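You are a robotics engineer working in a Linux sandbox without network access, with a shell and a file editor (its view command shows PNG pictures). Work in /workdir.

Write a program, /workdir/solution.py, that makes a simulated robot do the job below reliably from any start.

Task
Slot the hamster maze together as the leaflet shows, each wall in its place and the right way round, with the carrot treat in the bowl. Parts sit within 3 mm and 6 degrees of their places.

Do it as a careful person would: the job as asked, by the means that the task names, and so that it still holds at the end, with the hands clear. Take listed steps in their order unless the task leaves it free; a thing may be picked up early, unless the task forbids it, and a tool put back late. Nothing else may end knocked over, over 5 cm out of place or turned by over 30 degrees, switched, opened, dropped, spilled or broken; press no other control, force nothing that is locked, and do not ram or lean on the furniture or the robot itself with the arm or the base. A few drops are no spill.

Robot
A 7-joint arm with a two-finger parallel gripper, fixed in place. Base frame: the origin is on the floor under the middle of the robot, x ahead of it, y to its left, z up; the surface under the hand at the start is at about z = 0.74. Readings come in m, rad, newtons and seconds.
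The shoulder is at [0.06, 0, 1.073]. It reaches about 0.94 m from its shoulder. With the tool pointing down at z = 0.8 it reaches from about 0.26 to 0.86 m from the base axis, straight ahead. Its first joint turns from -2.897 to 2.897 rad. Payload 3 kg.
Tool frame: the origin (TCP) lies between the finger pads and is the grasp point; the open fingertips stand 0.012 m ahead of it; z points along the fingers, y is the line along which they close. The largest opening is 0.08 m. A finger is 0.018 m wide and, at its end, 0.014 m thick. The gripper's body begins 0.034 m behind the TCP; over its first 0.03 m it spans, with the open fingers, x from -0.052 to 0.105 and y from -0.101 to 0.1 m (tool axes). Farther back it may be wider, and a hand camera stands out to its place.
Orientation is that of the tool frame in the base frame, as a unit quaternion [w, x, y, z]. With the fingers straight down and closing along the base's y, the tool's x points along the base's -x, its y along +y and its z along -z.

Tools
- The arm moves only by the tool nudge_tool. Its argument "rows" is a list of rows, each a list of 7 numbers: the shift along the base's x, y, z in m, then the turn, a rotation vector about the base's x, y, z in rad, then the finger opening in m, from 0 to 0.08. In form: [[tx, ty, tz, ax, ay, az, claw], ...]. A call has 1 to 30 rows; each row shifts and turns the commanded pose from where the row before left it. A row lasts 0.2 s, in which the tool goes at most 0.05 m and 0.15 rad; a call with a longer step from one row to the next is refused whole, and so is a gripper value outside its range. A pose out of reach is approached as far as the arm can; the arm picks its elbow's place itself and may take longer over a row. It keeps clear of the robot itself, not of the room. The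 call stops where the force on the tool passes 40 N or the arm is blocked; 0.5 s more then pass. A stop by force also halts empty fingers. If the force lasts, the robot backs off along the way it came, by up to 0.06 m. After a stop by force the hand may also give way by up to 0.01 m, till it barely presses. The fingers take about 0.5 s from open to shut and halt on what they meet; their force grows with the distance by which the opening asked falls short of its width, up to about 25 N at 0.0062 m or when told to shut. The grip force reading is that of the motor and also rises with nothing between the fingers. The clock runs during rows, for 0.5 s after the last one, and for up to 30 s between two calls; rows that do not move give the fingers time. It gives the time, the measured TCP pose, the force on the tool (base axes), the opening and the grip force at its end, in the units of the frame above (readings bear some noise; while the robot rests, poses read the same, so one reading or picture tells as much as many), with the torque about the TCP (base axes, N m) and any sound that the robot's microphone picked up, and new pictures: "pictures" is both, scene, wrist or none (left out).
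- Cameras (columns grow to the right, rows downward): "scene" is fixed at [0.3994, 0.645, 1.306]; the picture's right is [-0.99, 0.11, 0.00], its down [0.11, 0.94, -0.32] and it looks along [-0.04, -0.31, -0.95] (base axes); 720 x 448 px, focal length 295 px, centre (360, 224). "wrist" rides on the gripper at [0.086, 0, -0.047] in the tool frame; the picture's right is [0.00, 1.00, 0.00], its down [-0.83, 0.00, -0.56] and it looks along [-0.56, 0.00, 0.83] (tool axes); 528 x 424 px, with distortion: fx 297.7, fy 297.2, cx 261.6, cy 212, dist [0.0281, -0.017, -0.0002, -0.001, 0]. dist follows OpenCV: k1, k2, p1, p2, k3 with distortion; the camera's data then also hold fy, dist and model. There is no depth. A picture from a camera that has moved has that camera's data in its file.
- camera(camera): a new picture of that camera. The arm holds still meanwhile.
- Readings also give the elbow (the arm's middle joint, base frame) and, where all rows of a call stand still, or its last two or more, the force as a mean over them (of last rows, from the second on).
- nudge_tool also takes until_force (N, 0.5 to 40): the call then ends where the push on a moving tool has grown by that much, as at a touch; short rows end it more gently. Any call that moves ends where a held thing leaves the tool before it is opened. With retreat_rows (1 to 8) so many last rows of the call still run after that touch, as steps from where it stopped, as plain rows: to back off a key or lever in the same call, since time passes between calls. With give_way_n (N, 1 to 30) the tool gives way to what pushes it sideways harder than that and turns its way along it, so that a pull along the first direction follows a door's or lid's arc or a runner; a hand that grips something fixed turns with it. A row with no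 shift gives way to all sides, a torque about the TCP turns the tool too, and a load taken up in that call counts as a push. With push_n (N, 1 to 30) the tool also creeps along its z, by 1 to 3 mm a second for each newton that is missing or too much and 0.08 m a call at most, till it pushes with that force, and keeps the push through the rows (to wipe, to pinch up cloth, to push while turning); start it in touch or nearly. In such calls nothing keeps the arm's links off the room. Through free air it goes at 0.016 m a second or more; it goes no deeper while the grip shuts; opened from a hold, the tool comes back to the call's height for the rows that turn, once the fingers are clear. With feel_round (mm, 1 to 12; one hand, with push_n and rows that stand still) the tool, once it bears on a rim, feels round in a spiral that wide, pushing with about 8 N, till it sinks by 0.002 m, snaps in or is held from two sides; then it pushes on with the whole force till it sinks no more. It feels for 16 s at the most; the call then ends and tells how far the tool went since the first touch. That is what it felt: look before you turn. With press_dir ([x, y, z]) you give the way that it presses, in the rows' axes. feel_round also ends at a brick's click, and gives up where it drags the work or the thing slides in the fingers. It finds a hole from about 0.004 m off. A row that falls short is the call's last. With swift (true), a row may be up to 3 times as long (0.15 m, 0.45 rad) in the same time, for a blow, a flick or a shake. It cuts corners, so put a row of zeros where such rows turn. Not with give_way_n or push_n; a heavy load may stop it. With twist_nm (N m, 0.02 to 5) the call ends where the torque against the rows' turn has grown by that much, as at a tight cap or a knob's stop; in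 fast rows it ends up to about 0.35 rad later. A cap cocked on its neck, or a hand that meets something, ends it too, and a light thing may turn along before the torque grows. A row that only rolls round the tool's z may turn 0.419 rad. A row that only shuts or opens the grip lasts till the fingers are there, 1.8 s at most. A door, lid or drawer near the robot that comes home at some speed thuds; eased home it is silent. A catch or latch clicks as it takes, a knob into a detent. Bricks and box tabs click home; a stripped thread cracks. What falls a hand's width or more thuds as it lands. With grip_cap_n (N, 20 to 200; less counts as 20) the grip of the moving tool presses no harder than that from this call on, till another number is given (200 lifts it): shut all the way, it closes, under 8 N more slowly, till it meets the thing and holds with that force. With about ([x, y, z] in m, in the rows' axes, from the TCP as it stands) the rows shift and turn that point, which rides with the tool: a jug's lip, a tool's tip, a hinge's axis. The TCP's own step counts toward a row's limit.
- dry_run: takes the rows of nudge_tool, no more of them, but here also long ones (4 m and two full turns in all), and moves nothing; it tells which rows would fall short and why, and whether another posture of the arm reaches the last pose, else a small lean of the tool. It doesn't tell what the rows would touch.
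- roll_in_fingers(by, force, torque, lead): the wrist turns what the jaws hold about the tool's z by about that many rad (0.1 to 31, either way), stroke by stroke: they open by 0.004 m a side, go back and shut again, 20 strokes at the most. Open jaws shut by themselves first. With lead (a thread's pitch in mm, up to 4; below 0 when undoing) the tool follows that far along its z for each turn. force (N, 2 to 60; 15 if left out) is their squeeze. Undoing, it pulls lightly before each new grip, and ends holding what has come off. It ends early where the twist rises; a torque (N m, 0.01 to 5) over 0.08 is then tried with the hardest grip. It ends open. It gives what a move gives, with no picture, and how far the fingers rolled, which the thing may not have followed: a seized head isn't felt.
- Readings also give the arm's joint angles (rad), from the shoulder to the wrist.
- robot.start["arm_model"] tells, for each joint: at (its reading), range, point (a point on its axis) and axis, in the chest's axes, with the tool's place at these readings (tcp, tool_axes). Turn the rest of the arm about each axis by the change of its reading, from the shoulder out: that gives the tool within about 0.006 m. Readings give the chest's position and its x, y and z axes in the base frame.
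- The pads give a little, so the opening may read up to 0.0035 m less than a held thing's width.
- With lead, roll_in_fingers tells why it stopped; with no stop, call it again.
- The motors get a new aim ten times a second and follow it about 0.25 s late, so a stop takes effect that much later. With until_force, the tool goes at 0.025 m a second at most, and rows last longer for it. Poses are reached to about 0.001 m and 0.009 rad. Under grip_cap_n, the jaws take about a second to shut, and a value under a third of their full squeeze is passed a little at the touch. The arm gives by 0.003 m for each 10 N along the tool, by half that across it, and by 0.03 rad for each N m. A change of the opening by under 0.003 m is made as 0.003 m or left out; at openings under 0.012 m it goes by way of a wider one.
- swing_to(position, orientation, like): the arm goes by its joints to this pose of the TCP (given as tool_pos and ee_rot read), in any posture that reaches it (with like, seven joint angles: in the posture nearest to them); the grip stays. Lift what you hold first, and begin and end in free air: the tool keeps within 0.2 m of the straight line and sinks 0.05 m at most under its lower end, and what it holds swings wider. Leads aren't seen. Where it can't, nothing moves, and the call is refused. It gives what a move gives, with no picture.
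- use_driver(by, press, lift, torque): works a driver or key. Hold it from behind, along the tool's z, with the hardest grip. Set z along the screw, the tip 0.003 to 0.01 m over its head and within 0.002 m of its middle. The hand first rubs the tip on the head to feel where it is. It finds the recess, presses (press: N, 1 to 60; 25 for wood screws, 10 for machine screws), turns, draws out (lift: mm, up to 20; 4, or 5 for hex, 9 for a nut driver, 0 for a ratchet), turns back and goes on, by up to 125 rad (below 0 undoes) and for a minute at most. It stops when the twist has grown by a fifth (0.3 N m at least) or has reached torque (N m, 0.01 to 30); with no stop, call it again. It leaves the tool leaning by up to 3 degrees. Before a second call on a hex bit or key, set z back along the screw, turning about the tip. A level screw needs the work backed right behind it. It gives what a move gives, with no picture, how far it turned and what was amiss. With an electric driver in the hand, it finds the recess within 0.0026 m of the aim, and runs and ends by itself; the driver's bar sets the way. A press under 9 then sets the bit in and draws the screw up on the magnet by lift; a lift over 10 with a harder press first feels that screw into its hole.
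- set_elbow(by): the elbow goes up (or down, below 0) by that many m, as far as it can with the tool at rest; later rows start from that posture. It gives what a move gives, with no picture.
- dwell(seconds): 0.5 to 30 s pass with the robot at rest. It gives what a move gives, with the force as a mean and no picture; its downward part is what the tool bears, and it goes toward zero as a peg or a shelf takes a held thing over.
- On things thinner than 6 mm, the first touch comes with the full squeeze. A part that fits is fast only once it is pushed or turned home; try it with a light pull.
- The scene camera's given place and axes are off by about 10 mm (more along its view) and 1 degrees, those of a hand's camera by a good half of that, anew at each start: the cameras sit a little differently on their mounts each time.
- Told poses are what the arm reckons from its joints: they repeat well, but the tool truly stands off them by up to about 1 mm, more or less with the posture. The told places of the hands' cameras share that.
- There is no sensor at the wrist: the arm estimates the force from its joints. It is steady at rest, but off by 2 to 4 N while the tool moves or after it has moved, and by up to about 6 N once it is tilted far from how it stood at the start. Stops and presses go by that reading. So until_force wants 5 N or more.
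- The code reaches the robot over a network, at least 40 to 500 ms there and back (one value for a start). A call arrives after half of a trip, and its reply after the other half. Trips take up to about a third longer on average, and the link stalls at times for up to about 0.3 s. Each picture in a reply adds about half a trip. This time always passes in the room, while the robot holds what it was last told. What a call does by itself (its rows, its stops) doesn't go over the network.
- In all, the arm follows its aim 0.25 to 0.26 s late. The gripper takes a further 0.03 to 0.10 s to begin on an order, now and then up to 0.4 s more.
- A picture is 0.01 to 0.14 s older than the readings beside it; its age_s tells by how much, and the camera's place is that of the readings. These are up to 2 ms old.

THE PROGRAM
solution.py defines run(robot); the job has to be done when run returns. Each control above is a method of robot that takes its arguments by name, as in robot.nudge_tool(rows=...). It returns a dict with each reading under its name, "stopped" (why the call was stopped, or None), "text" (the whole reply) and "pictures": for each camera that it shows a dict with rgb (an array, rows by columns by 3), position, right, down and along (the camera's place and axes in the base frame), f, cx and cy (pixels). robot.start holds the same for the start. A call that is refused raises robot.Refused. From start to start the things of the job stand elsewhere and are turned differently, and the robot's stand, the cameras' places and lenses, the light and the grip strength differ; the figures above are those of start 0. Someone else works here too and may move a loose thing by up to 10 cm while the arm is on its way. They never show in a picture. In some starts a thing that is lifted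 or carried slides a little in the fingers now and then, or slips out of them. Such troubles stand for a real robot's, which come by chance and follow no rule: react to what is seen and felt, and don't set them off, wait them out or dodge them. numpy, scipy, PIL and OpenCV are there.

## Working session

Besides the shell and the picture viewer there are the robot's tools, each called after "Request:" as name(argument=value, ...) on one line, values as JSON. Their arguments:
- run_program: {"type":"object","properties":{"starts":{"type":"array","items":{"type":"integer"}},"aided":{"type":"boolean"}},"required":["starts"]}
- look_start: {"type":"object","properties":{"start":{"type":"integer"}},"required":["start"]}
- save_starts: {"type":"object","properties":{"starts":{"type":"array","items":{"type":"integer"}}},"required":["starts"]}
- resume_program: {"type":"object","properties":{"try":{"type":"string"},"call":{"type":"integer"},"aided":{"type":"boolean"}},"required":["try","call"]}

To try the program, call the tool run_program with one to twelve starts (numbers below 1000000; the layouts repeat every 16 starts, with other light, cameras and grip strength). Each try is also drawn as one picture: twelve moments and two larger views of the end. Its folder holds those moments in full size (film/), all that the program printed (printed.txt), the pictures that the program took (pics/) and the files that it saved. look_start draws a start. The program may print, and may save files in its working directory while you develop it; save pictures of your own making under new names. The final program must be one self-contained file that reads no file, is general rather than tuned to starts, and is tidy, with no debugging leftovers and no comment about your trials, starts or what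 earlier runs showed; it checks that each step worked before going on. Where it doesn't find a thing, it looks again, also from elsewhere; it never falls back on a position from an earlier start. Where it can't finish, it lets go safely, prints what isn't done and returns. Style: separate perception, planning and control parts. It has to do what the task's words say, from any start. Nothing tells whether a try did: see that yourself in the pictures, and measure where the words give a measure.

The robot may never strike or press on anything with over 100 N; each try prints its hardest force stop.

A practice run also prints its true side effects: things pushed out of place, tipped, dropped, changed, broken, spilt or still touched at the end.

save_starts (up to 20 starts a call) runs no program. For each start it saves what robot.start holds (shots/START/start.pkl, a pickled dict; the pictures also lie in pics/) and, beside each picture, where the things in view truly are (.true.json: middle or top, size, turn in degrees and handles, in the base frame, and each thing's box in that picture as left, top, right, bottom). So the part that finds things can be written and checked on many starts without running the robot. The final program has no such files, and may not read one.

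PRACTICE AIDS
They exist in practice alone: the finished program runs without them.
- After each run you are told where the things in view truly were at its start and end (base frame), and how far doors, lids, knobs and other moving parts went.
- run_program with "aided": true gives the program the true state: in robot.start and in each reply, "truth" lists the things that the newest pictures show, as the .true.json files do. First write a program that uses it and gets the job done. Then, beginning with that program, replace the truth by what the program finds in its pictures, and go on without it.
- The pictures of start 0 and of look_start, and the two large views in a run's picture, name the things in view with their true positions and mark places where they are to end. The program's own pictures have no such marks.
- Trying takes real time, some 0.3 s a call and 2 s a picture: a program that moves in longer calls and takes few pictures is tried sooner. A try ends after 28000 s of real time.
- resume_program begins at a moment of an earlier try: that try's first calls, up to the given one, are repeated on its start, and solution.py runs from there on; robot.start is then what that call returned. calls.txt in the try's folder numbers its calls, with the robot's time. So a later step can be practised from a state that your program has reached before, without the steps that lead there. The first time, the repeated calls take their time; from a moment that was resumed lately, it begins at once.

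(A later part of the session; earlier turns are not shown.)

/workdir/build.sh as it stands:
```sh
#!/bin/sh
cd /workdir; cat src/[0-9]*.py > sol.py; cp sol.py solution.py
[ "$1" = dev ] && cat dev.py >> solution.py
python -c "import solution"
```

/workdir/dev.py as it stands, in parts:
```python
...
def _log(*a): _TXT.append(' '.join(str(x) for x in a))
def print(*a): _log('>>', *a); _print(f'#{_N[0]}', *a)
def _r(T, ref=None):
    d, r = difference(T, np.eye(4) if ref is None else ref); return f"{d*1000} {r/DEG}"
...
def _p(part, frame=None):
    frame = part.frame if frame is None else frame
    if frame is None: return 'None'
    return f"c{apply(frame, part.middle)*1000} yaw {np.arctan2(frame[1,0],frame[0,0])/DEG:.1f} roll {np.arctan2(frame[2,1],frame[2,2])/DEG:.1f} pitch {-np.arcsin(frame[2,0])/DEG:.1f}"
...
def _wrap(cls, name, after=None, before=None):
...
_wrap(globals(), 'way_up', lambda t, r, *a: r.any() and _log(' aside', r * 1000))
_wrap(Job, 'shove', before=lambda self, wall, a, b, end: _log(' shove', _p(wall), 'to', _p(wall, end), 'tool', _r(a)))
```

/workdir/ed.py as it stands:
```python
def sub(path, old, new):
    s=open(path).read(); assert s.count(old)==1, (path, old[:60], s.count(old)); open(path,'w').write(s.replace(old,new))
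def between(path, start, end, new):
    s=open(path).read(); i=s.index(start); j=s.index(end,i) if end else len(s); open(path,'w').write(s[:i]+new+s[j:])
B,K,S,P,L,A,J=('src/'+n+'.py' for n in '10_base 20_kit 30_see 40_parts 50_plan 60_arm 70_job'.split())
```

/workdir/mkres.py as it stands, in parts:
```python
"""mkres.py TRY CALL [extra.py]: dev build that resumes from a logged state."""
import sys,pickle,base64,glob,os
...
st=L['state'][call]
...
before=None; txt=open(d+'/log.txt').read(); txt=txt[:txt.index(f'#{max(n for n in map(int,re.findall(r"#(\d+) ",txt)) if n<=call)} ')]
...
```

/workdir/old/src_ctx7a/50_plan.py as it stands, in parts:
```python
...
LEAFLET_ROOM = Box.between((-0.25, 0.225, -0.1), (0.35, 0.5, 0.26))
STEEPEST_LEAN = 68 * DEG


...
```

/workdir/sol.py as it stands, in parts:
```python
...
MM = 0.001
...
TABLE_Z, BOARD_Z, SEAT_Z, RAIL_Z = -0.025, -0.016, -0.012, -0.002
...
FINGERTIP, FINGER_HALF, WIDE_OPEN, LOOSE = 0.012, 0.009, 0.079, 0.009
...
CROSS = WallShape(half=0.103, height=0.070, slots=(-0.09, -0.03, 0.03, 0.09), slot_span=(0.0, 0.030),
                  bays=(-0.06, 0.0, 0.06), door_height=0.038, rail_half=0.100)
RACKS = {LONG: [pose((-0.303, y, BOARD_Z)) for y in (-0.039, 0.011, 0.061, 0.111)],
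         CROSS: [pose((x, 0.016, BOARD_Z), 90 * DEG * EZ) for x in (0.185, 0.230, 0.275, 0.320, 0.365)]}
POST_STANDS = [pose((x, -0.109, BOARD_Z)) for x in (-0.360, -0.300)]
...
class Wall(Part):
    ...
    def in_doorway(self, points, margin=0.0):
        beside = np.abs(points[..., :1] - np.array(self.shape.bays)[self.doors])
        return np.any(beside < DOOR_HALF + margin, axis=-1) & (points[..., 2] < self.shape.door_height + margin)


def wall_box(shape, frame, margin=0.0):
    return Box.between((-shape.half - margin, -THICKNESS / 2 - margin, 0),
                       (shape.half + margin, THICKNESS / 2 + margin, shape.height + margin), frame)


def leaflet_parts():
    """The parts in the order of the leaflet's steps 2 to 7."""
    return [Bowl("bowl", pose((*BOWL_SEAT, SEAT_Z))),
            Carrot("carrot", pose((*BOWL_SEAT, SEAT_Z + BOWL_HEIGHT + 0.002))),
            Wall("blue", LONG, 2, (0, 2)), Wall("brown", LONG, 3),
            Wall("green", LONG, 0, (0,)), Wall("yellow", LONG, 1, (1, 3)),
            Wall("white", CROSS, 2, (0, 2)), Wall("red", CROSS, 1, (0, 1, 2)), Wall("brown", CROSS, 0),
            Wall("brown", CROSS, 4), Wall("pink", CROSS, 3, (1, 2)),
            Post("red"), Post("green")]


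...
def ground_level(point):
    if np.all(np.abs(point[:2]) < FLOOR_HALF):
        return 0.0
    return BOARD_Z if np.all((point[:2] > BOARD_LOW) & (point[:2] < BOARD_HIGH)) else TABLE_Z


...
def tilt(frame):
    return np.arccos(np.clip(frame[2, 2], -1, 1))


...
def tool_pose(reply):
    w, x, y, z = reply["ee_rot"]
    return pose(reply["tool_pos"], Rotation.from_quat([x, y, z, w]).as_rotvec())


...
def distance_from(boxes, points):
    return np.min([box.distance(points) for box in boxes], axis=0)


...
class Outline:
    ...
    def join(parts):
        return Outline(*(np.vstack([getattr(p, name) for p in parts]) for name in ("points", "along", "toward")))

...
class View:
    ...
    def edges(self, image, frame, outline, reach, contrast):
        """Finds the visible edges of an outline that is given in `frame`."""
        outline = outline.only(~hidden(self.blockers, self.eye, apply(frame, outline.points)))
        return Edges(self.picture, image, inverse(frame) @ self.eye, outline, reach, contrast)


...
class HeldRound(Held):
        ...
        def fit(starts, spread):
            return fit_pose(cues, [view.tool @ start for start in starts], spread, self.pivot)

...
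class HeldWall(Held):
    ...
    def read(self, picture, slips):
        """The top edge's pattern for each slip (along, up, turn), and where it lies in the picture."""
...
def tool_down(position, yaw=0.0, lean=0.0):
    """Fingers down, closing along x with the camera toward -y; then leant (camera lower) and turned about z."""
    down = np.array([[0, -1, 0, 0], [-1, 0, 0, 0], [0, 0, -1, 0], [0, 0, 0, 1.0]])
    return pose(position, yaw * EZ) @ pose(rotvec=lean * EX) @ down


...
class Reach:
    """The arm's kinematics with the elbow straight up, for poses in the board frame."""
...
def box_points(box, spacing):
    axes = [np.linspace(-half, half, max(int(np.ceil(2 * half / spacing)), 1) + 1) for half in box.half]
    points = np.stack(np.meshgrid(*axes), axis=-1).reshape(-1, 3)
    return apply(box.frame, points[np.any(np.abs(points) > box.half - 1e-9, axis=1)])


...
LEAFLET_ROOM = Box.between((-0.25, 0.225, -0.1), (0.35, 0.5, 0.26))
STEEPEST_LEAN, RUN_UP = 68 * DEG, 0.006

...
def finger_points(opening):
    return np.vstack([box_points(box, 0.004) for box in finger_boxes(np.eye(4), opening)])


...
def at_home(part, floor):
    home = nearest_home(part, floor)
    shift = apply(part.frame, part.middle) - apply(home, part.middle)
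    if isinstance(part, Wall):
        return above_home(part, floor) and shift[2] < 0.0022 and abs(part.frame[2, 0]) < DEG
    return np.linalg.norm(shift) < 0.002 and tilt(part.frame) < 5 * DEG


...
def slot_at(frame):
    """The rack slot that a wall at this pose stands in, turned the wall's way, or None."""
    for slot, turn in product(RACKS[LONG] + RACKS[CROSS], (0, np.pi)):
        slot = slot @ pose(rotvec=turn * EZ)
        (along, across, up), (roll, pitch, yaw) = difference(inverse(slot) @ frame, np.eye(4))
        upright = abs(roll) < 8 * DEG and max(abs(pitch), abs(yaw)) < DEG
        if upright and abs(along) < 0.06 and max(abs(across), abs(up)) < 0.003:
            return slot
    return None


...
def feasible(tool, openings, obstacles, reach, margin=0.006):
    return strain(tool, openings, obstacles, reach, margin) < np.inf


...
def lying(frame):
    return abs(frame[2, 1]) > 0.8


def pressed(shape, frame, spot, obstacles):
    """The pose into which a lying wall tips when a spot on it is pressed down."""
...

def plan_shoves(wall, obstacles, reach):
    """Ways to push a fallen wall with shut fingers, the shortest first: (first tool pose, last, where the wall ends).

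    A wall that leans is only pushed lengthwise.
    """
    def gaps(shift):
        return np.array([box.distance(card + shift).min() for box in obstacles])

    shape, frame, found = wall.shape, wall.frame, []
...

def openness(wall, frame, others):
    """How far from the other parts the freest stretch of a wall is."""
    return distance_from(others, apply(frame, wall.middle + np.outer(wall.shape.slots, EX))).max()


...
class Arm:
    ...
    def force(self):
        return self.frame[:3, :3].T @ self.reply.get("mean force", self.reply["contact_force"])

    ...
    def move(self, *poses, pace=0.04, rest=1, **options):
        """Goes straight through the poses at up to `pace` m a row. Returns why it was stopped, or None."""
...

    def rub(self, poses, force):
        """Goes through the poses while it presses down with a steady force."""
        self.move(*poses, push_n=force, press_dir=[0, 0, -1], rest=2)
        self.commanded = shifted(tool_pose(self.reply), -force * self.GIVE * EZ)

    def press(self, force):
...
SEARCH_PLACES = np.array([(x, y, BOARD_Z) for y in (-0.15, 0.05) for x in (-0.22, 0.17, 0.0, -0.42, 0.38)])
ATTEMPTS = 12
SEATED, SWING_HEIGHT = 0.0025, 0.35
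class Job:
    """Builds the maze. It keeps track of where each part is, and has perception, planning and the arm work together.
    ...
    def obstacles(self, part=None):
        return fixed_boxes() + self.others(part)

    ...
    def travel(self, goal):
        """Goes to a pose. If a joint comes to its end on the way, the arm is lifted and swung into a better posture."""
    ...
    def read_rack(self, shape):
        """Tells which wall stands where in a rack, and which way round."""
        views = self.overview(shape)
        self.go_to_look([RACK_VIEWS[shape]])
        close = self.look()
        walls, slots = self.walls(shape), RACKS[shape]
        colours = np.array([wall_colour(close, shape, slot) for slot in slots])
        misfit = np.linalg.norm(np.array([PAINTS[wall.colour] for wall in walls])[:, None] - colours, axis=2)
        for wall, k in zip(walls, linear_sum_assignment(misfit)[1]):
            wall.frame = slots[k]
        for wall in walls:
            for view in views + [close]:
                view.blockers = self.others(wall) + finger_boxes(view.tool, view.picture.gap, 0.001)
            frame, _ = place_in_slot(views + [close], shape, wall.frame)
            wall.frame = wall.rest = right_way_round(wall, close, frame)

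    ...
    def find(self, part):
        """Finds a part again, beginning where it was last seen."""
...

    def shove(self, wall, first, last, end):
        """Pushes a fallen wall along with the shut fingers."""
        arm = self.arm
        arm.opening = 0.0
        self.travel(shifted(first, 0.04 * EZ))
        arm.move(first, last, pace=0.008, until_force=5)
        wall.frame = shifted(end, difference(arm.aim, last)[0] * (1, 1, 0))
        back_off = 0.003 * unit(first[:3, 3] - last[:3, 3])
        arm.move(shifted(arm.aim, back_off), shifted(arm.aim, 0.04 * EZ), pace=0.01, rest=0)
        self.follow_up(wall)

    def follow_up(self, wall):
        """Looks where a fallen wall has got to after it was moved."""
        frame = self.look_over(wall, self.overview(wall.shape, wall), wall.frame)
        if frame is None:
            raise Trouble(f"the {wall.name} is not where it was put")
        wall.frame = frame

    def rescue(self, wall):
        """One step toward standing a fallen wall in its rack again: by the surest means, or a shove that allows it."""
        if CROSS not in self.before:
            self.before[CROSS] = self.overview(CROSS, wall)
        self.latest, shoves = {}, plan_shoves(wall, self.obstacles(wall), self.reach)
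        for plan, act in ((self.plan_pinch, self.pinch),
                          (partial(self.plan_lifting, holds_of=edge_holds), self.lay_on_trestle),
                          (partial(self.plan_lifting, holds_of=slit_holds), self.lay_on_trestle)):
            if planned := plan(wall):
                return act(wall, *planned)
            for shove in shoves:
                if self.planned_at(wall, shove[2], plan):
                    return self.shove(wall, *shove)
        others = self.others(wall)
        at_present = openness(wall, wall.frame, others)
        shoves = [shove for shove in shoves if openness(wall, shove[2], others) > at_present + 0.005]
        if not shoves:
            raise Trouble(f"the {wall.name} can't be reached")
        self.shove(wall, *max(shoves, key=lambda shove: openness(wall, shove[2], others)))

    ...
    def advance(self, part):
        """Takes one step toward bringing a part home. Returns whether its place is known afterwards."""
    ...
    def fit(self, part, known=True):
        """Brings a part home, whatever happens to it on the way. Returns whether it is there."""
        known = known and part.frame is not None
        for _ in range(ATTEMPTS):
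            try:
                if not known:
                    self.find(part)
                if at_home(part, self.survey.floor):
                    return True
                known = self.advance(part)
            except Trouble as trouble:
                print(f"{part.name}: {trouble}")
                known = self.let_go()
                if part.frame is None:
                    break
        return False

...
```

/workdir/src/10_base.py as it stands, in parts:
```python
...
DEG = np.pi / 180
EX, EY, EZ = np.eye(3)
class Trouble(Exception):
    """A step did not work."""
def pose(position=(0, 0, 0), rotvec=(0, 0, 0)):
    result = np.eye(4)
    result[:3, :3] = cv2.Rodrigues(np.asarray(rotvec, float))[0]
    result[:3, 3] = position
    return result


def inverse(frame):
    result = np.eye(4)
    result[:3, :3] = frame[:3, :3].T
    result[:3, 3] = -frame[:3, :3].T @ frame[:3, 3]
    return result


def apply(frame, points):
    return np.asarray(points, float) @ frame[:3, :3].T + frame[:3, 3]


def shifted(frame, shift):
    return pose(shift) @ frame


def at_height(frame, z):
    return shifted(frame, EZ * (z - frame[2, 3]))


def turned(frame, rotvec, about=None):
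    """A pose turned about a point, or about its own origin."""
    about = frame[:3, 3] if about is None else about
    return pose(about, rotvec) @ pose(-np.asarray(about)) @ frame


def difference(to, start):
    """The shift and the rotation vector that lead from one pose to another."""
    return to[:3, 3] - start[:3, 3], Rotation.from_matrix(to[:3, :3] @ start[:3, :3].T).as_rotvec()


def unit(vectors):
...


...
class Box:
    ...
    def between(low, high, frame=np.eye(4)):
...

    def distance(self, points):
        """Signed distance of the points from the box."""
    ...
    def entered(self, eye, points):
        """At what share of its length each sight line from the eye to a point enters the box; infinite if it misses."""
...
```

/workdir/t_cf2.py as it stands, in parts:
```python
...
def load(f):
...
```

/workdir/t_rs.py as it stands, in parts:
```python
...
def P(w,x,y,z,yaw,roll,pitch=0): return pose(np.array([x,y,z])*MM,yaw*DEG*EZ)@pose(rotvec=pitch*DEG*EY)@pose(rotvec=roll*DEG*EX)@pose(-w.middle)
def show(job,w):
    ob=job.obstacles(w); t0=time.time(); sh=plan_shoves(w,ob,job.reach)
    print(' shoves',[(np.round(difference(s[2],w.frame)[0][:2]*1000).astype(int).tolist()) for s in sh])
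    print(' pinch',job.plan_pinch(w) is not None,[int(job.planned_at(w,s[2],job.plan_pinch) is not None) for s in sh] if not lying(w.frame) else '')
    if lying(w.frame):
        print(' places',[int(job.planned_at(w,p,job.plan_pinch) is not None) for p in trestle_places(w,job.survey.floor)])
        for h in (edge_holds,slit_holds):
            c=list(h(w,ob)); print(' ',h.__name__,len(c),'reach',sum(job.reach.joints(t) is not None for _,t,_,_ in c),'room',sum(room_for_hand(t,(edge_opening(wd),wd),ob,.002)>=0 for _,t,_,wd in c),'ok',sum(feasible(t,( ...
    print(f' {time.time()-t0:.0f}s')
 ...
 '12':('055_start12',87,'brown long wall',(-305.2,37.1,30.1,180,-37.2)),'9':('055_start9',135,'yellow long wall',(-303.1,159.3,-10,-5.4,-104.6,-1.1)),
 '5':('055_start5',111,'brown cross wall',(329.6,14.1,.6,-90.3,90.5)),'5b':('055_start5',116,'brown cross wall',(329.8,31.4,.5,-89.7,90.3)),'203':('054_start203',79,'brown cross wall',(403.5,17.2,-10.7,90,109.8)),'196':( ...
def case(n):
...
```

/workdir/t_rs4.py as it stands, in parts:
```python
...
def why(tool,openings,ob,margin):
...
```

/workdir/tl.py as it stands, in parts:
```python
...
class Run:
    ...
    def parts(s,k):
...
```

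```bash
cd /workdir; cp -r src old/src_ctx14a; python - <<'E'
from ed import *
between(L,'def plan_shoves(','def openness(','''def shove_way(frame, edge):
    """The level direction in which a wall is pushed at one of its edges."""
    return -unit(frame[:3, :3] @ edge * (1, 1, 0))


def shove_touches(wall, edge, obstacles, reach):
    """The poses in which shut fingers can touch a fallen wall's edge, which is given from the wall's middle."""
    shape, frame, way, far = wall.shape, wall.frame, shove_way(wall.frame, edge), 100.0
    across = shape.height / 2 * EZ if edge[0] else shape.half * EX
    shares = (0, 0.3, -0.3, 0.6, -0.6) if lying(frame) else (0.6, 0.3, 0, -0.3)
    aside, box = 0.007 * np.sign(frame[2, 1]) * frame[:3, 1] * (1, 1, 0), wall_box(shape, frame)
    for share, lean, yaw in product(shares, np.array([0, 15, -15, 30, -30]) * DEG, np.array([0, 180, 90, -90]) * DEG):
        spot = wall.middle + edge + share * across
        tip = apply(frame, spot) + aside
        tip[2] = max(tip[2] - 0.006, ground_level(tip) + SKIM + FINGER_HALF * abs(np.sin(lean)))
        tool = tool_down(tip, np.arctan2(way[1], way[0]) + yaw, lean) @ pose(-FINGERTIP * EZ)
        ahead = far * (box.entered(tip - far * way, apply(tool, finger_points(0.0))).min() - 1)
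        if ahead < 0 and not wall.in_doorway(spot):
            if feasible(shifted(tool, (ahead - RUN_UP) * way), [0.0], obstacles + [box], reach):
                yield shifted(tool, ahead * way)


def shove_ends(wall, way, obstacles):
    """The poses that a fallen wall goes through as it is pushed along, for as long as it is not blocked or falls."""
    def gaps(frame):
        return np.array([box.distance(apply(frame, card)).min() for box in obstacles])

    card, frame = box_points(wall_box(wall.shape, np.eye(4)), 0.002), wall.frame
    least = np.minimum(gaps(frame), 0) - 0.0009
    for _ in range(11):
        frame = shifted(frame, SHOVE_STEP * way)
        if lying(wall.frame):
            frame = shifted(frame, SHOVE_STEP * max(-frame[:3, 1] @ way / frame[2, 1], 0) * EZ)
            for _ in range(3):
                frame = pressed(wall.shape, frame, wall.middle, obstacles)
        if (apply(wall.frame, wall.middle) - apply(frame, wall.middle))[2] > 0.02 or np.any(gaps(frame) < least):
            return
        yield frame


def plan_shoves(wall, obstacles, reach):
    """Ways to push a fallen wall with shut fingers, the shortest first: (the tool's poses, where the wall ends).

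    A wall that leans is only pushed lengthwise. Where the ground steps up, the fingers rise ahead of it and take the
    wall's edge with them.
    """
    found, halves = [], [wall.shape.half * EX] + [wall.middle] * lying(wall.frame)
    for edge in (side * half for half in halves for side in (-1, 1)):
        way = shove_way(wall.frame, edge)
        paths = [[shifted(tool, -RUN_UP * way), tool] for tool in shove_touches(wall, edge, obstacles, reach)]
        for end in shove_ends(wall, way, obstacles):
            for path in paths:
                tips = apply(path[-1], finger_points(0.0))
                step = ground_level(apply(path[-1], FINGERTIP * EZ) + 0.04 * way) + SKIM - tips[:, 2].min()
                path.append(shifted(path[-1], SHOVE_STEP * way + max(step, 0) * EZ))
            underside = box_points(wall_box(wall.shape, end), np.inf)[:, 2].min()
            paths = [path for path in paths if feasible(path[-1], [0.0], obstacles, reach)]
            if not paths:
                break
            found.append((paths[0].copy(), end))
    return sorted(found, key=lambda shove: len(shove[0]))


def plan_righting(wall, obstacles, reach):
    """How shut fingers that press on its end take a wall upright whose foot is wedged in the mouth of a slot.

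    Returns their poses and the way in which they press, or None.
    """
    frame = wall.frame
    turn = -np.arctan2(frame[2, 1], frame[2, 2]) * frame[:3, 0]
    if lying(frame) or tilt(frame) > 60 * DEG or frame[2, 3] > RAIL_Z + 0.003:
        return None
    if slot_at(at_height(turned(frame, turn), BOARD_Z)) is None:
        return None
    for edge in np.outer((-1, 1), wall.shape.half * EX):
        way = shove_way(frame, edge)
        for tool in shove_touches(wall, edge, obstacles, reach):
            spot = apply(inverse(frame) @ tool, FINGERTIP * EZ) + 0.007 * EZ
            arc = [shifted(tool, apply(turned(frame, share * turn), spot) - apply(frame, spot))
                   for share in np.linspace(0, 1, 9)]
            if all(feasible(shifted(tool, 0.02 * way), [0.0], obstacles, reach) for tool in arc[4::4]):
                return arc, way
    return None


''')
sub(L,'''            underside = box_points(wall_box(wall.shape, end), np.inf)[:, 2].min()
''','')
sub(L,'STEEPEST_LEAN, RUN_UP = 68 * DEG, 0.006','STEEPEST_LEAN = 68 * DEG\nRUN_UP, SHOVE_STEP, SKIM = 0.006, 0.012, 0.0016')
sub(A,'''    def rub(self, poses, force):
        """Goes through the poses while it presses down with a steady force."""
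        self.move(*poses, push_n=force, press_dir=[0, 0, -1], rest=2)
        self.commanded = shifted(tool_pose(self.reply), -force * self.GIVE * EZ)
''','''    def rub(self, poses, force, way=-EZ):
        """Goes through the poses while it presses one way with a steady force."""
        way = self.frame[:3, :3] @ way
        self.move(*poses, push_n=force, press_dir=way.tolist(), rest=2)
        self.commanded = shifted(tool_pose(self.reply), force * self.GIVE * way)
''')
between(J,'    def shove(self','    def follow_up','''    def touch(self, first):
        """Brings the shut fingers down beside a fallen wall."""
        self.arm.opening = 0.0
        self.travel(shifted(first, 0.04 * EZ))
        if self.arm.move(first, pace=0.008, until_force=6):
            raise Trouble("the fingers met something on their way down")

    def back_off(self, way):
        back = shifted(self.arm.aim, -0.004 * way)
        self.arm.move(back, shifted(back, 0.04 * EZ), pace=0.01, rest=0)

    def shove(self, wall, path, end):
        """Pushes a fallen wall along with the shut fingers."""
        arm = self.arm
        self.touch(path[0])
        arm.move(*path[1:], pace=0.003, until_force=6)
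        wall.frame = shifted(end, difference(arm.aim, path[-1])[0] * (1, 1, 0))
        self.back_off(unit(difference(path[1], path[0])[0]))
        self.follow_up(wall)

    def right(self, wall, arc, way):
        """Presses on the end of a wedged wall and takes it upright, so that it drops into its slot."""
        arm = self.arm
        self.touch(shifted(arc[0], -RUN_UP * way))
        arm.move(shifted(arc[0], RUN_UP * way), pace=0.002, until_force=6)
        arm.rub([shifted(arm.aim, difference(tool, arc[0])[0]) for tool in arc[1:]], 7.0, way)
        self.back_off(way)
        self.find(wall)

''')
sub(J,'''        self.latest, shoves = {}, plan_shoves(wall, self.obstacles(wall), self.reach)
''','''        self.latest, obstacles = {}, self.obstacles(wall)
        if planned := plan_righting(wall, obstacles, self.reach):
            return self.right(wall, *planned)
        shoves = plan_shoves(wall, obstacles, self.reach)
''')
s=open(J).read().replace('shove[2]','shove[1]'); open(J,'w').write(s)
sub(K,'''Wall("brown", CROSS, 4), Wall("pink", CROSS, 3, (1, 2)),''','''Wall("pink", CROSS, 3, (1, 2)), Wall("brown", CROSS, 4),''')
sub(J,'''        """Tells which wall stands where in a rack, and which way round."""''','''        """Tells which wall stands where in a rack, and which way round. Of two alike, the inner one goes first."""''')
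sub(J,'''        for wall, k in zip(walls, linear_sum_assignment(misfit)[1]):''','''        in_order = np.outer(range(len(walls)), range(len(slots)))
        for wall, k in zip(walls, linear_sum_assignment(misfit - 1e-6 * in_order)[1]):''')
sub(J,'''        for _ in range(ATTEMPTS):
            try:
                if not known:
                    self.find(part)
                if at_home(part, self.survey.floor):
                    return True
                known = self.advance(part)
''','''        for attempts_left in range(ATTEMPTS, -1, -1):
            try:
                if not known:
                    self.find(part)
                if at_home(part, self.survey.floor):
                    return True
                known = attempts_left and self.advance(part)
''')
sub(J,'ATTEMPTS = 12','ATTEMPTS = 18')
sub('dev.py','''before=lambda self, wall, a, b, end: _log(' shove', _p(wall), 'to', _p(wall, end), 'tool', _r(a)))''','''before=lambda self, wall, a, end: _log(' shove', _p(wall), 'to', _p(wall, end), 'tool', _r(a[0])))
_wrap(Job, 'right', before=lambda self, wall, a, way: _log(' right', _p(wall), 'tool', _r(a[0]), 'to', a[-1][:3, 3] * 1000))''')
s=open('t_rs.py').read().replace('s[2]','s[1]').replace("print(' pinch'","print(' right',plan_righting(w,ob,job.reach) is not None,'pinch'").replace('Pool(4)','Pool(2)').replace("(np.round(difference(s[1],w.frame)[0][:2]*1000).astype(int).tolist()) for s in sh]","'%d,%d/%d'%(*np.round((apply(s[1],w.middle)-apply(w.frame,w.middle))[:2]*1000),np.degrees(tilt(s[1]))) for s in sh]"); open('t_rs.py','w').write(s)
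E
grep -n "def turned" -A6 src/10_base.py; grep -n "def parts" -A12 t_cf2.py tl.py | head -30; ./build.sh dev; time python t_rs.py
```

```text
53:def turned(frame, rotvec, about=None):
54-    """A pose turned about a point, or about its own origin."""
55-    about = frame[:3, 3] if about is None else about
56-    return pose(about, rotvec) @ pose(-np.asarray(about)) @ frame
57-
58-
59-def difference(to, start):
tl.py:16:    def parts(s,k):
tl.py-17-        P=leaflet_parts()
tl.py-18-        for p,(n,f) in zip(P,s.log[k]['frames']): p.frame=f
tl.py-19-        return P
tl.py-20-    def view(s,k,but=None):
tl.py-21-        P=s.parts(k)
tl.py-22-        if k>4: s.sv.board=s.log[k].get('board',s.sv.board); s.sv.floor=s.log[k]['floor']
tl.py-23-        return s.sv.view(s.pic(k),[b for i,p in enumerate(P) if p.frame is not None and i!=but for b in p.boxes(p.frame)])
tl.py-24-    def truth(s,k,name):
tl.py-25-        return [dict(t,c=apply(inverse(s.sv.board),t['centre'])*1000) for t in s.log[k]['truth'] or [] if name in t['name']]
tl.py-26-def sheet(ims,out='v/a.png',cols=3,scale=1):
tl.py-27-    ims=[cv2.resize(np.clip(i,0,255).astype(np.uint8),None,fx=scale,fy=scale,interpolation=cv2.INTER_CUBIC if scale>1 else cv2.INTER_AREA) for i in ims]
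tl.py-28-    h=max(i.shape[0] for i in ims); w=max(i.shape[1] for i in ims); M=np.zeros((h*(-(-len(ims)//cols)),w*min(cols,len(ims)),3),np.uint8)multiprocessing.pool.RemoteTraceback: 
"""
Traceback (most recent call last):
  File "/workdir/t_rs.py", line 29, in one
    with contextlib.redirect_stdout(b): job,w,R=case(n); print(n); show(job,w)
                                                                   ~~~~^^^^^^^
  File "/workdir/t_rs.py", line 13, in show
    ob=job.obstacles(w); t0=time.time(); sh=plan_shoves(w,ob,job.reach)
                                            ~~~~~~~~~~~^^^^^^^^^^^^^^^^
  File "/workdir/sol.py", line 1696, in plan_shoves
    found, halves = [], [wall.shape.half * EX] + [wall.middle] * lying(wall.frame)
                                                 ~~~~~~~~~~~~~~^~~~~~~~~~~~~~~~~~~
TypeError: can't multiply sequence by non-int of type 'numpy.bool'
"""

The above exception was the direct cause of the following exception:

Traceback (most recent call last):
  File "/workdir/t_rs.py", line 33, in <module>
    print(''.join(Pool(2).map(one,sys.argv[1:] or list(CASES),1)))
                  ~~~~~~~~~~~^^^^^^^^^^^^^^^^^^^^^^^^^^^^^^^^^^^
TypeError: can't multiply sequence by non-int of type 'numpy.bool'

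real	0m0.933s
user	0m0.943s
sys	0m0.467s
```

```bash
cd /workdir; python - <<'E'
from ed import *
sub(L,"[wall.shape.half * EX] + [wall.middle] * lying(wall.frame)","[wall.shape.half * EX] + ([wall.middle] if lying(wall.frame) else [])")
sub(J,"for attempts_left in range(ATTEMPTS, -1, -1):","for attempt in range(ATTEMPTS + 1):")
sub(J,"                known = attempts_left and self.advance(part)\n","                if attempt < ATTEMPTS:\n                    known = self.advance(part)\n")
sub('tl.py',"        for p,(n,f) in zip(P,s.log[k]['frames']): p.frame=f\n","        F=list(s.log[k]['frames'])\n        if F[9][0]!=P[9].name: F[9],F[10]=F[10],F[9]\n        for p,(n,f) in zip(P,F): p.frame=f\n")
sub('mkres.py',"blob=","if int(os.path.basename(d)[:3])<=57:\n    for F in [st['frames']]+([before['frames']] if before else []): F[9],F[10]=F[10],F[9]\nblob=")
E
./build.sh dev; time python t_rs.py
```

```text
2
 shoves ['0,12/15', '0,24/15', '0,36/15', '0,48/15', '0,60/15', '0,72/15', '0,84/15', '0,96/15', '0,108/15', '0,120/15', '0,132/15']
 right False pinch False [0, 1, 1, 1, 1, 1, 1, 1, 1, 1, 1]
 6s
0
 shoves ['0,12/12', '0,24/12', '0,36/12', '0,48/12', '0,60/12', '0,72/12', '0,84/12', '0,96/12', '0,108/12', '0,120/12', '0,132/12']
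 right False pinch False [1, 1, 1, 1, 1, 1, 1, 1, 1, 1, 1]
 7s
12
 shoves ['12,0/37', '24,0/37']
 right True pinch False [0, 1]
 6s
9
 shoves ['12,-1/108', '-1,-12/106', '24,-2/108', '-2,-24/109', '36,-3/103', '-4,-36/113', '-5,-48/90', '-6,-60/89', '-7,-72/89']
 right False pinch False 
 places [1]
  edge_holds 30 reach 30 room 0 ok 0 plan False [0, 0, 0, 0, 0, 0, 1, 0, 0]
  slit_holds 504 reach 108 room 7 ok 0 plan False [0, 1, 0, 1, 0, 1, 1, 1, 1]
 14s
5
 shoves ['0,12/89', '0,24/89', '0,36/89', '0,48/89', '0,60/89', '0,72/89']
 right False pinch False 
 places [1, 0]
  edge_holds 102 reach 19 room 0 ok 0 plan False [0, 0, 0, 0, 0, 0]
  slit_holds 304 reach 148 room 25 ok 25 plan True [1, 1, 1, 1, 1, 0]
 32s
5b
 shoves ['0,12/89', '0,24/89', '0,36/89', '0,48/89', '0,60/89']
 right False pinch False 
 places [1, 0]
  edge_holds 102 reach 14 room 0 ok 0 plan False [0, 0, 0, 0, 0]
  slit_holds 304 reach 148 room 0 ok 0 plan False [0, 0, 0, 0, 0]
 12s
203
 shoves ['0,12/109', '-12,0/114', '0,24/109', '0,36/109', '0,48/109', '0,60/109', '0,72/109', '0,84/109', '0,96/109', '0,108/109', '0,120/109', '0,132/109']
 right False pinch False 
 places [1, 1]
  edge_holds 102 reach 18 room 0 ok 0 plan False [0, 0, 0, 0, 0, 0, 0, 0, 0, 0, 0, 0]
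  slit_holds 304 reach 148 room 0 ok 0 plan False [0, 0, 0, 0, 0, 0, 0, 0, 0, 0, 0, 0]
 23s
196
 shoves ['0,12/39', '0,24/39', '0,36/39', '0,48/39', '0,60/39', '0,72/39', '0,84/39', '0,96/39', '0,108/39', '0,120/39', '0,132/39']
 right False pinch False [0, 0, 0, 0, 0, 0, 0, 0, 0, 0, 0]
 41s

real	1m25.775s
user	2m21.106s
sys	0m0.332s
```

```bash
cd /workdir; cat > t_rs5.py <<'E'
from t_rs4 import *
job,w,R=case('203'); ob=job.obstacles(w)
edge=w.middle; way=shove_way(w.frame,edge); print(way)
card=box_points(wall_box(w.shape,np.eye(4)),.002); f=w.frame
print(np.round([b.distance(apply(f,card)).min()*1000 for b in ob[:12]],1))
for k in range(6):
    f=shifted(f,.012*way); f=shifted(f,.012*max(-f[:3,1]@way/f[2,1],0)*EZ)
    for _ in range(3): f=pressed(w.shape,f,w.middle,ob)
    print(np.round(apply(f,w.middle)*1000,1),round(np.degrees(tilt(f))),np.round([b.distance(apply(f,card)).min()*1000 for b in ob[:12]],1))
T=list(shove_touches(w,edge,ob,job.reach)); print(len(T),np.round(T[0][:3,3]*1000))
job,w,R=case('196'); ob=job.obstacles(w); f=w.frame; turn=-np.arctan2(f[2,1],f[2,2])*f[:3,0]
print(f[:3,3],slot_at(at_height(turned(f,turn),BOARD_Z)) is not None)
for edge in np.outer((-1,1),w.shape.half*EX):
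    way=shove_way(f,edge)
    for tool in list(shove_touches(w,edge,ob,job.reach))[:8]:
        spot = apply(inverse(f) @ tool, FINGERTIP * EZ) + 0.007 * EZ
        arc = [shifted(tool, apply(turned(f, share * turn), spot) - apply(f, spot)) for share in np.linspace(0, 1, 9)]
        print(np.round(tool[:3,3]*1000),np.round(tool[:3,1],1),[why(shifted(t,.02*way),[0.],ob,.006)[:1] for t in arc[4::4]])
E
python t_rs5.py
```

```text
[-1.  0.  0.]
[  0.6   4.2 228.9 547.9 547.9 547.9 547.9 176.7 131.7  86.7  41.7   0.5]
[391.5  17.2  -8.6] 115 [ -0.2   1.1 218.  537.  537.  537.  537.  165.9 120.9  76.   31.4   0.2]
[379.5  17.2  -4.7] 117 [  2.6  -1.  206.7 525.6 525.6 525.6 525.6 154.7 109.9  65.3  22.5  -0.8]
[367.5  17.2  -0. ] 90 [ 23.   14.  191.5 510.5 510.5 510.5 510.5 139.3  94.3  49.3   4.3  -0. ]
[355.5  17.2  -0. ] 90 [ 23.   14.  179.5 498.5 498.5 498.5 498.5 127.3  82.3  37.3  -0.   -0. ]
[343.5  17.2  -0. ] 90 [ 23.   14.  167.5 486.5 486.5 486.5 486.5 115.3  70.3  25.3  -0.   -0. ]
[331.5  17.2  -0. ] 90 [ 23.   14.  155.5 474.5 474.5 474.5 474.5 103.3  58.3  13.3  -0.   -0. ]
21 [452.  14.  -9.]
[ 0.23  0.02 -0.  ] True
[198. -99.  46.] [-0. -1.  0.] [[], [(np.float64(-1.8), [230, 16, 19], 'finger')]]
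[198. -99.  46.] [0. 1. 0.] [[], [(np.float64(-1.8), [230, 16, 19], 'finger')]]
[198. -93.  46.] [-1.  0.  0.] [[(np.float64(-3.2), [230, 16, 19], 'finger')], [(np.float64(-3.3), [230, 16, 19], 'finger')]]
[201. -99.  46.] [-0. -1.  0.] [[(np.float64(-0.0), [230, 16, 19], 'finger')], [(np.float64(-2.8), [230, 16, 19], 'finger')]]
[198. -96.  46.] [-1.  0.  0.] [[(np.float64(-3.2), [230, 16, 19], 'finger')], [(np.float64(-3.3), [230, 16, 19], 'finger')]]
[201. -99.  46.] [0. 1. 0.] [[(np.float64(-0.0), [230, 16, 19], 'finger')], [(np.float64(-2.8), [230, 16, 19], 'finger')]]
[204. -99.  45.] [-0. -1.  0.] [[(np.float64(-2.6), [230, 16, 19], 'finger')], [(np.float64(-2.6), [230, 16, 19], 'finger')]]
[198. -98.  45.] [-1.  0.  0.] [[(np.float64(-3.2), [230, 16, 19], 'finger')], [(np.float64(-3.3), [230, 16, 19], 'finger')]]
```

```bash
cd /workdir; python - <<'E'
from ed import *
sub(L,"""        if (apply(wall.frame, wall.middle) - apply(frame, wall.middle))[2] > 0.02 or np.any(gaps(frame) < least):
            return
""","""        falls = (apply(wall.frame, wall.middle) - apply(frame, wall.middle))[2] > 0.02
        if falls or np.any(gaps(shifted(frame, MM * EZ)) < least):
            return
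""")
sub('t_rs.py','(206.3,19,24,90,-39.9)','(206.3,19,24,90,39.9)')
E
./build.sh dev; time python t_rs.py 203 196; python mkres.py 055_start12 258
```

```text
203
 shoves ['0,12/109', '-12,0/114', '0,24/109', '-24,0/117', '0,36/109', '-36,0/90', '0,48/109', '-48,0/89', '0,60/109', '-60,0/89', '0,72/109', '0,84/109', '0,96/109', '0,108/109', '0,120/109', '0,132/109']
 right False pinch False 
 places [1, 1]
  edge_holds 102 reach 18 room 0 ok 0 plan False [0, 0, 0, 0, 0, 0, 0, 0, 0, 0, 0, 0, 0, 0, 0, 0]
  slit_holds 304 reach 148 room 0 ok 0 plan False [0, 0, 0, 0, 0, 0, 0, 0, 0, 0, 0, 0, 0, 0, 0, 0]
 26s
196
 shoves ['0,12/39', '0,24/39', '0,36/39', '0,48/39', '0,60/39', '0,72/39', '0,84/39', '0,96/39', '0,108/39', '0,120/39', '0,132/39']
 right True pinch False [0, 0, 0, 0, 0, 0, 0, 0, 0, 0, 0]
 37s

before [80, 81]
055_start12 [1, 1, 1, 0, 0, 0, 0, 0, 0, 0, 0, 0, 0]
real	0m38.059s
user	1m3.960s
sys	0m0.192s
```

```bash
cd /workdir; cat d_one.py; cat > d_one.py <<'E'

COUNT = 1
def _one(self):
    for part in [p for p in self.parts if p not in self.done][:COUNT]:
        if not self.fit(part, part.frame is not None and KNOWN): break
        self.done.append(part)
Job.build = _one
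KNOWN = True
E
python mkres.py 055_start12 258 d_one.py
```

```text
def _few(self):
    self.prepare()
    for part in [p for p in self.parts if p not in self.done][:COUNT]:
        ok = self.fit(part); print('fit', part.name, ok, _truth(part))
        if not ok: break
        self.done.append(part)
Job.build = _few
before [80, 81]
055_start12 [1, 1, 1, 0, 0, 0, 0, 0, 0, 0, 0, 0, 0]
```

Request:
resume_program(try="055_start12", call=258, aided=true)

```text
start 12: the program ran to its end; ended at 678 s after 40 calls; force stops 0; side effects: none; picture: runs/058_start12/film.png
truly, at the start (base frame, m): green long wall middle [0.353, 0.602, 0.79], turned -45.0 degrees; yellow long wall middle [0.424, 0.672, 0.79], turned -45.0 degrees; blue long wall middle [0.317, 0.566, 0.79], turned -45.0 degrees; brown long wall middle [0.388, 0.637, 0.79], turned -45.0 degrees; brown cross wall middle [0.733, 0.228, 0.784], turned -45.0 degrees; red cross wall middle [0.797, 0.165, 0.784], turned -45.0 degrees; white cross wall middle [0.701, 0.26, 0.784], turned -45.0 degrees; pink cross wall middle [0.765, 0.197, 0.784], turned -45.0 degrees; brown cross wall middle [0.829, 0.133, 0.784], turned -45.0 degrees; green marker post middle [0.228, 0.557, 0.809], turned -45.0 degrees; red marker post middle [0.27, 0.515, 0.809], turned -45.0 degrees; treat bowl middle [0.329, 0.421, 0.762], turned -71.0 degrees; carrot treat middle [0.537, 0.176, 0.756], turned 49.0 degrees; maze floor middle [0.559, 0.38, 0.757], turned -45.0 degrees
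truly, at the end (base frame, m): green long wall middle [0.353, 0.602, 0.79], turned -45.0 degrees; yellow long wall middle [0.424, 0.674, 0.79], turned -45.0 degrees; blue long wall middle [0.589, 0.409, 0.794], turned -45.0 degrees; brown long wall middle [0.63, 0.451, 0.794], turned 135.0 degrees; brown cross wall middle [0.733, 0.229, 0.784], turned -45.0 degrees; red cross wall middle [0.797, 0.165, 0.784], turned -45.0 degrees; white cross wall middle [0.701, 0.261, 0.784], turned -45.0 degrees; pink cross wall middle [0.765, 0.197, 0.784], turned -45.0 degrees; brown cross wall middle [0.829, 0.133, 0.784], turned -45.0 degrees; green marker post middle [0.228, 0.558, 0.809], turned -45.0 degrees; red marker post middle [0.27, 0.515, 0.809], turned -45.0 degrees; treat bowl middle [0.589, 0.281, 0.766], turned -72.0 degrees; carrot treat middle [0.587, 0.281, 0.765], turned 45.0 degrees; hamster maze work board middle [0.535, 0.384, 0.752], turned -45.0 degrees; maze floor middle [0.559, 0.38, 0.757], turned -45.0 degrees; leaflet middle [0.772, 0.631, 0.873], turned -48.0 degrees
#298 Not in place: green long wall, yellow long wall, white cross wall, red cross wall, brown cross wall, pink cross wall, brown cross wall, red post, green post.
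calls [40] pics 14 real 92
```

```bash
cd /workdir; head -24 runs/058_start12/log.txt | sed 's/ q3.*w[-0-9.,]*//; s/  */ /g' | cut -c1-150
```

```text
== brown long wall (call 258)
 #259 nudge t610 at[216.2 -67.7 300. ] off[ 0. 0.2 -0.6] [-0.3 -0. 0.4] F[-1.5 1.3 -0.7] gap 19.9 
 #261 nudge t612 at[ 41.3 38.1 307.7] off[-0.2 0. -1. ] [-0.1 -0.1 0.1] F[-1.8 1.5 -0.2] gap 19.9 
 overview pics 0 1
 right c[-305.2 37.1 30.1] yaw 180.0 roll -37.2 pitch 0.1 tool [-161.7 27.7 55.8] [ 0. 180. 0.] to [-161.7 66.8 68.5]
 #263 nudge t617 at[-155.1 28.5 95.5] off[ 0.7 0.8 -0.3] [-0.1 0.1 0.1] F[-2.3 0.1 -0. ] gap 0.0 
 #264 nudge t620 at[-154.8 28.9 55.7] off[ 1. 1.2 -0.1] [-0.2 0. 0.3] F[-1.9 1.1 -0.5] gap 0.0 
 #265 nudge t622 at[-163.6 28.8 56.6] off[4.2 1.1 0.8] [-0.1 0.1 0.3] F[-3.2 1.9 -0.5] gap 0.0 TOUCH
 #266 nudge t625 at[-175.4 67.4 68.6] off[-11.8 -0.5 -0.7] [-0.2 -0.2 -0.1] F[ 6.2 -3.4 0.6] gap 0.0 
 #267 nudge t626 at[-175.6 67.5 108.8] off[-1.4 0.1 0.2] [ 0.2 0.2 -0. ] F[-2. -0.4 -0.8] gap 0.0 
 #268 nudge t630 at[-64.8 -67.8 300.9] off[-1. 0.1 0.4] [-0. 0.1 0. ] F[-2.5 0.6 -1. ] gap 0.0 
 #270 nudge t633 at[-233. 9. 308.3] off[-1.3 0.1 -0.3] [-0.3 0. -0.2] F[-0.6 1.6 -1.6] gap 0.0 
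 overview pics 2 3
 in slot pic3 [-317.7 61. -16. ] 0.63
 in slot pic3 [-303.5 61. -16. ] 0.70
 #272 nudge t637 at[-64.8 -67.4 300.7] off[-1. 0.6 0.2] [-0.1 0.2 0. ] F[-0.4 1.4 -0.5] gap 0.0 
 #274 nudge t640 at[-232.8 9.2 309.2] off[-1.1 0.3 0.6] [ 0. 0. -0.2] F[-0.8 -0. -0. ] gap 0.0 
 overview pics 4 5
 #276 nudge t643 at[-303.8 -4.8 187.5] off[-0.8 -0.6 0.3] [-0.4 0.1 -0.2] F[-0.8 0.3 0.4] gap 0.0 
 in slot pic6 [-317.6 61. -16. ] 0.58
 found pic6 c[-317.6 61. 25. ] yaw 0.0 roll 0.0 pitch -0.0 TRUE c[-318. 62.8 24.6] yaw 180 tilt 2 z[-16. 66.]
 take c[-317.6 61. 25. ] yaw 0.0 roll 0.0 pitch -0.0 hold [ 0. 0. 62.] lean -0 TRUE c[-318. 62.8 24.6] yaw 180 tilt 2 z[-16. 66.]
 #278 nudge t648 at[-318.6 61.4 88.4] off[-1. 0.4 0.4] [ 0. -0.3 0. ] F[-2.3 0.8 0.3] gap 24.1 
 #279 nudge t651 at[-318.6 61.1 46.8] off[-1. 0.1 0.8] [ 0. -0.3 0. ] F[-1.3 1.3 0.3] gap 24.1 
```

```bash
cd /workdir; python - <<'E'
from ed import *
sub(L,'''    """The rack slot that a wall at this pose stands in, turned the wall's way, or None."""''','''    """The place in a rack slot where a wall at about this pose stands, or None."""''')
sub(L,'''max(abs(across), abs(up)) < 0.003:
            return slot
''','''max(abs(across), abs(up)) < 0.003:
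            return slot @ pose(along * EX)
''')
E
./build.sh dev; cat > t_cov.py <<'E'
from t_rs4 import *
import glob,os
def layouts():
    if os.path.exists('lay.pkl'): return pickle.load(open('lay.pkl','rb'))
    L={}
    for d in sorted(glob.glob('runs/05[34]_*'))+sorted(glob.glob('runs/046_*')):
        n=int(d.split('start')[1])%16
        if n not in L: x=pickle.load(open(d+'/log.pkl','rb')); L[n]=(x['start'],x['survey']['board'])
    pickle.dump(L,open('lay.pkl','wb')); return L
LAY=layouts(); SLOT={2:0,3:2,4:1,5:3,6:0,7:3,8:1,9:2,10:4}
class SV: floor=np.eye(4)
def make(lay,k):
    job=Job.__new__(Job); job.parts=leaflet_parts(); job.survey=SV; job.reach=Reach(LAY[lay][0]); job.reach.board=LAY[lay][1]
    for i,p in enumerate(job.parts):
        p.frame=p.home if i<k else RACKS[p.shape][SLOT[i]] if i in SLOT else POST_STANDS[12-i]
    return job,job.parts[k]
def topple(job,w,side,off,along=0):
    ob=job.obstacles(w); card=box_points(wall_box(w.shape,np.eye(4)),.002); card=card[card[:,2]>.012]
    foot=w.frame@pose((along*MM,-side*off*MM,0)); foot=at_height(foot,-.002 if abs(off)<9 else BOARD_Z+.001)
    for a in np.arange(0,130,.5):
        f=foot@pose(rotvec=side*a*DEG*EX)
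        if distance_from(ob,apply(f,card)).min()<0: break
    if lying(f):
        for _ in range(3): f=pressed(w.shape,f,w.middle,ob)
    w.frame=f
class Done(Exception): pass
def chain(job,w):
    log=[]
    def end(name):
        def f(*a): log.append(name if name!='lift' else 'lift%d/%d'%(a[3]*1000,np.degrees(np.arccos(min(1,abs(a[2][1,2]))))));raise Done
        return f
    def shove(wall,path,e): log.append('%d,%d'%tuple(np.round((apply(e,w.middle)-apply(w.frame,w.middle))[:2]*1000))); w.frame=e
    job.pinch,job.lay_on_trestle,job.right,job.shove=end('pinch'),end('lift'),end('right'),shove; job.before={CROSS:1}
    try:
        for _ in range(4): job.rescue(w)
        log.append('LOOP')
    except Done: pass
    except Trouble: log.append('NONE')
    return '>'.join(log)
def one(a):
    lay,k,side,off=a; job,w=make(lay,k); topple(job,w,side,off); c=apply(w.frame,w.middle)*1000; t=np.degrees(tilt(w.frame)); t0=time.time()
    return a,f"{w.name[:-5]:12}{k:2} {side:2} {off:3} c{c[0]:.0f},{c[1]:.0f} t{t:.0f}",chain(job,w),time.time()-t0
if __name__=='__main__':
    if len(sys.argv)==1:
        for n in sorted(LAY): r=make(n,2)[0].reach; print(n,np.round(apply(inverse(r.board)@r.chest,r.points[0])*1000),round(np.degrees(np.arctan2(r.board[1,0],r.board[0,0]))))
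        sys.exit()
    from multiprocessing import Pool
    lays,ks,offs=(eval('['+s+']') for s in sys.argv[1:4])
    R=Pool(2).map(one,[(l,k,s,o) for k in ks for s in (-1,1) for o in offs for l in lays],1)
    for i in range(0,len(R),len(lays)): print(R[i][1],'|',' | '.join(r[2] for r in R[i:i+len(lays)]),' %.0fs'%max(r[3] for r in R[i:i+len(lays)]))
E
python t_cov.py
```

```text
0 [ -84. -572.  308.] -45
1 [ -84. -672.  308.] -45
2 [-127. -504.  307.] -90
3 [-135. -621.  307.] -45
4 [-234. -622.  307.] -45
5 [-185. -622.  307.] -45
6 [-185. -622.  307.] -45
7 [-133. -622.  307.] -45
8 [-185. -621.  307.] -45
9 [ -85. -571.  309.] -45
10 [-134. -572.  307.] -45
11 [ -85. -572.  308.] -45
12 [ -85. -622.  307.] -45
13 [ -77. -554.  308.] -90
14 [-183. -572.  307.] -45
15 [ -85. -572.  307.] -45
```

```bash
cd /workdir; export OMP_NUM_THREADS=1 OPENBLAS_NUM_THREADS=1; time python t_cov.py 0,4,13 2,3,4,5,6,7,8,9,10 0,7 > cov1.txt 2>&1; cat cov1.txt
```

```text
Still running in the background as job /tmp/bash_jobs.1000/6dba0ecc7f00 (pid 9060).
```

```bash
cd /workdir; cat cov1.txt
```

```text
blue long    2 -1   0 c-303,-16 t34 | right | right | right  0s
blue long    2 -1   7 c-303,-11 t30 | 12,0>pinch | 12,0>pinch | 12,0>pinch  18s
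blue long    2  1   0 c-303,-72 t52 | right | right | right  0s
blue long    2  1   7 c-303,-75 t45 | pinch | pinch | pinch  8s
brown long   3 -1   0 c-303,84 t34 | right | right | right  0s
brown long   3 -1   7 c-303,89 t30 | 12,0>pinch | 12,0>pinch | 12,0>pinch  11s
brown long   3  1   0 c-303,38 t34 | right | right | right  0s
brown long   3  1   7 c-303,33 t30 | 12,0>pinch | 12,0>pinch | 12,0>pinch  6s
green long   4 -1   0 c-303,52 t90 | lift23/0 | NONE | lift23/0  13s
green long   4 -1   7 c-303,59 t90 | lift23/0 | NONE | lift23/0  14s
green long   4  1   0 c-303,-30 t90 | lift23/0 | lift23/0 | lift23/0  19s
green long   4  1   7 c-303,-37 t90 | lift23/0 | lift23/0 | lift23/0  19s
yellow long  5 -1   0 c-303,151 t108 | 0,-36>lift23/7 | 0,-36>lift23/7 | 0,-36>lift23/7  31s
yellow long  5 -1   7 c-303,158 t101 | NONE | NONE | NONE  8s
yellow long  5  1   0 c-303,70 t90 | lift42/35 | lift42/35 | lift42/35  8s
yellow long  5  1   7 c-303,63 t90 | 36,0>lift42/35 | 36,0>lift42/35 | 36,0>lift42/35  14s
white cross  6 -1   0 c160,16 t46 | right | right | right  0s
white cross  6 -1   7 c156,16 t38 | pinch | pinch | pinch  6s
white cross  6  1   0 c206,16 t37 | right | right | right  0s
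white cross  6  1   7 c210,16 t32 | 0,12>pinch | 0,132>0,36>NONE | 0,12>pinch  53s
red cross    7 -1   0 c299,16 t37 | right | right | right  0s
red cross    7 -1   7 c295,16 t32 | 0,12>pinch | NONE | 0,12>pinch  14s
red cross    7  1   0 c341,16 t37 | right | right | right  0s
red cross    7  1   7 c345,16 t32 | 0,24>pinch | 0,108>NONE | 0,12>pinch  37s
brown cross  8 -1   0 c195,16 t90 | 0,24>lift70/7 | lift10/23 | 0,24>lift70/7  31s
brown cross  8 -1   7 c188,16 t90 | 0,24>lift70/7 | lift10/21 | 0,24>lift70/7  32s
brown cross  8  1   0 c251,16 t37 | right | right | right  0s
brown cross  8  1   7 c255,16 t32 | 0,12>pinch | 0,132>0,36>NONE | 0,12>pinch  57s
pink cross   9 -1   0 c240,16 t90 | lift22/0 | lift70/0 | lift22/0  16s
pink cross   9 -1   7 c233,16 t90 | lift22/0 | lift70/0 | lift22/0  15s
pink cross   9  1   0 c310,16 t90 | lift22/0 | lift10/23 | lift22/0  17s
pink cross   9  1   7 c317,16 t90 | lift22/0 | lift10/21 | lift22/0  15s
brown cross 10 -1   0 c330,16 t90 | lift70/0 | lift70/0 | lift70/0  19s
brown cross 10 -1   7 c323,16 t90 | lift70/0 | lift70/0 | lift70/0  18s
brown cross 10  1   0 c398,16 t112 | -36,0>lift70/0 | 0,60>NONE | -36,0>lift70/0  48s
brown cross 10  1   7 c405,16 t103 | lift40/27 | NONE | lift40/27  20s
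```

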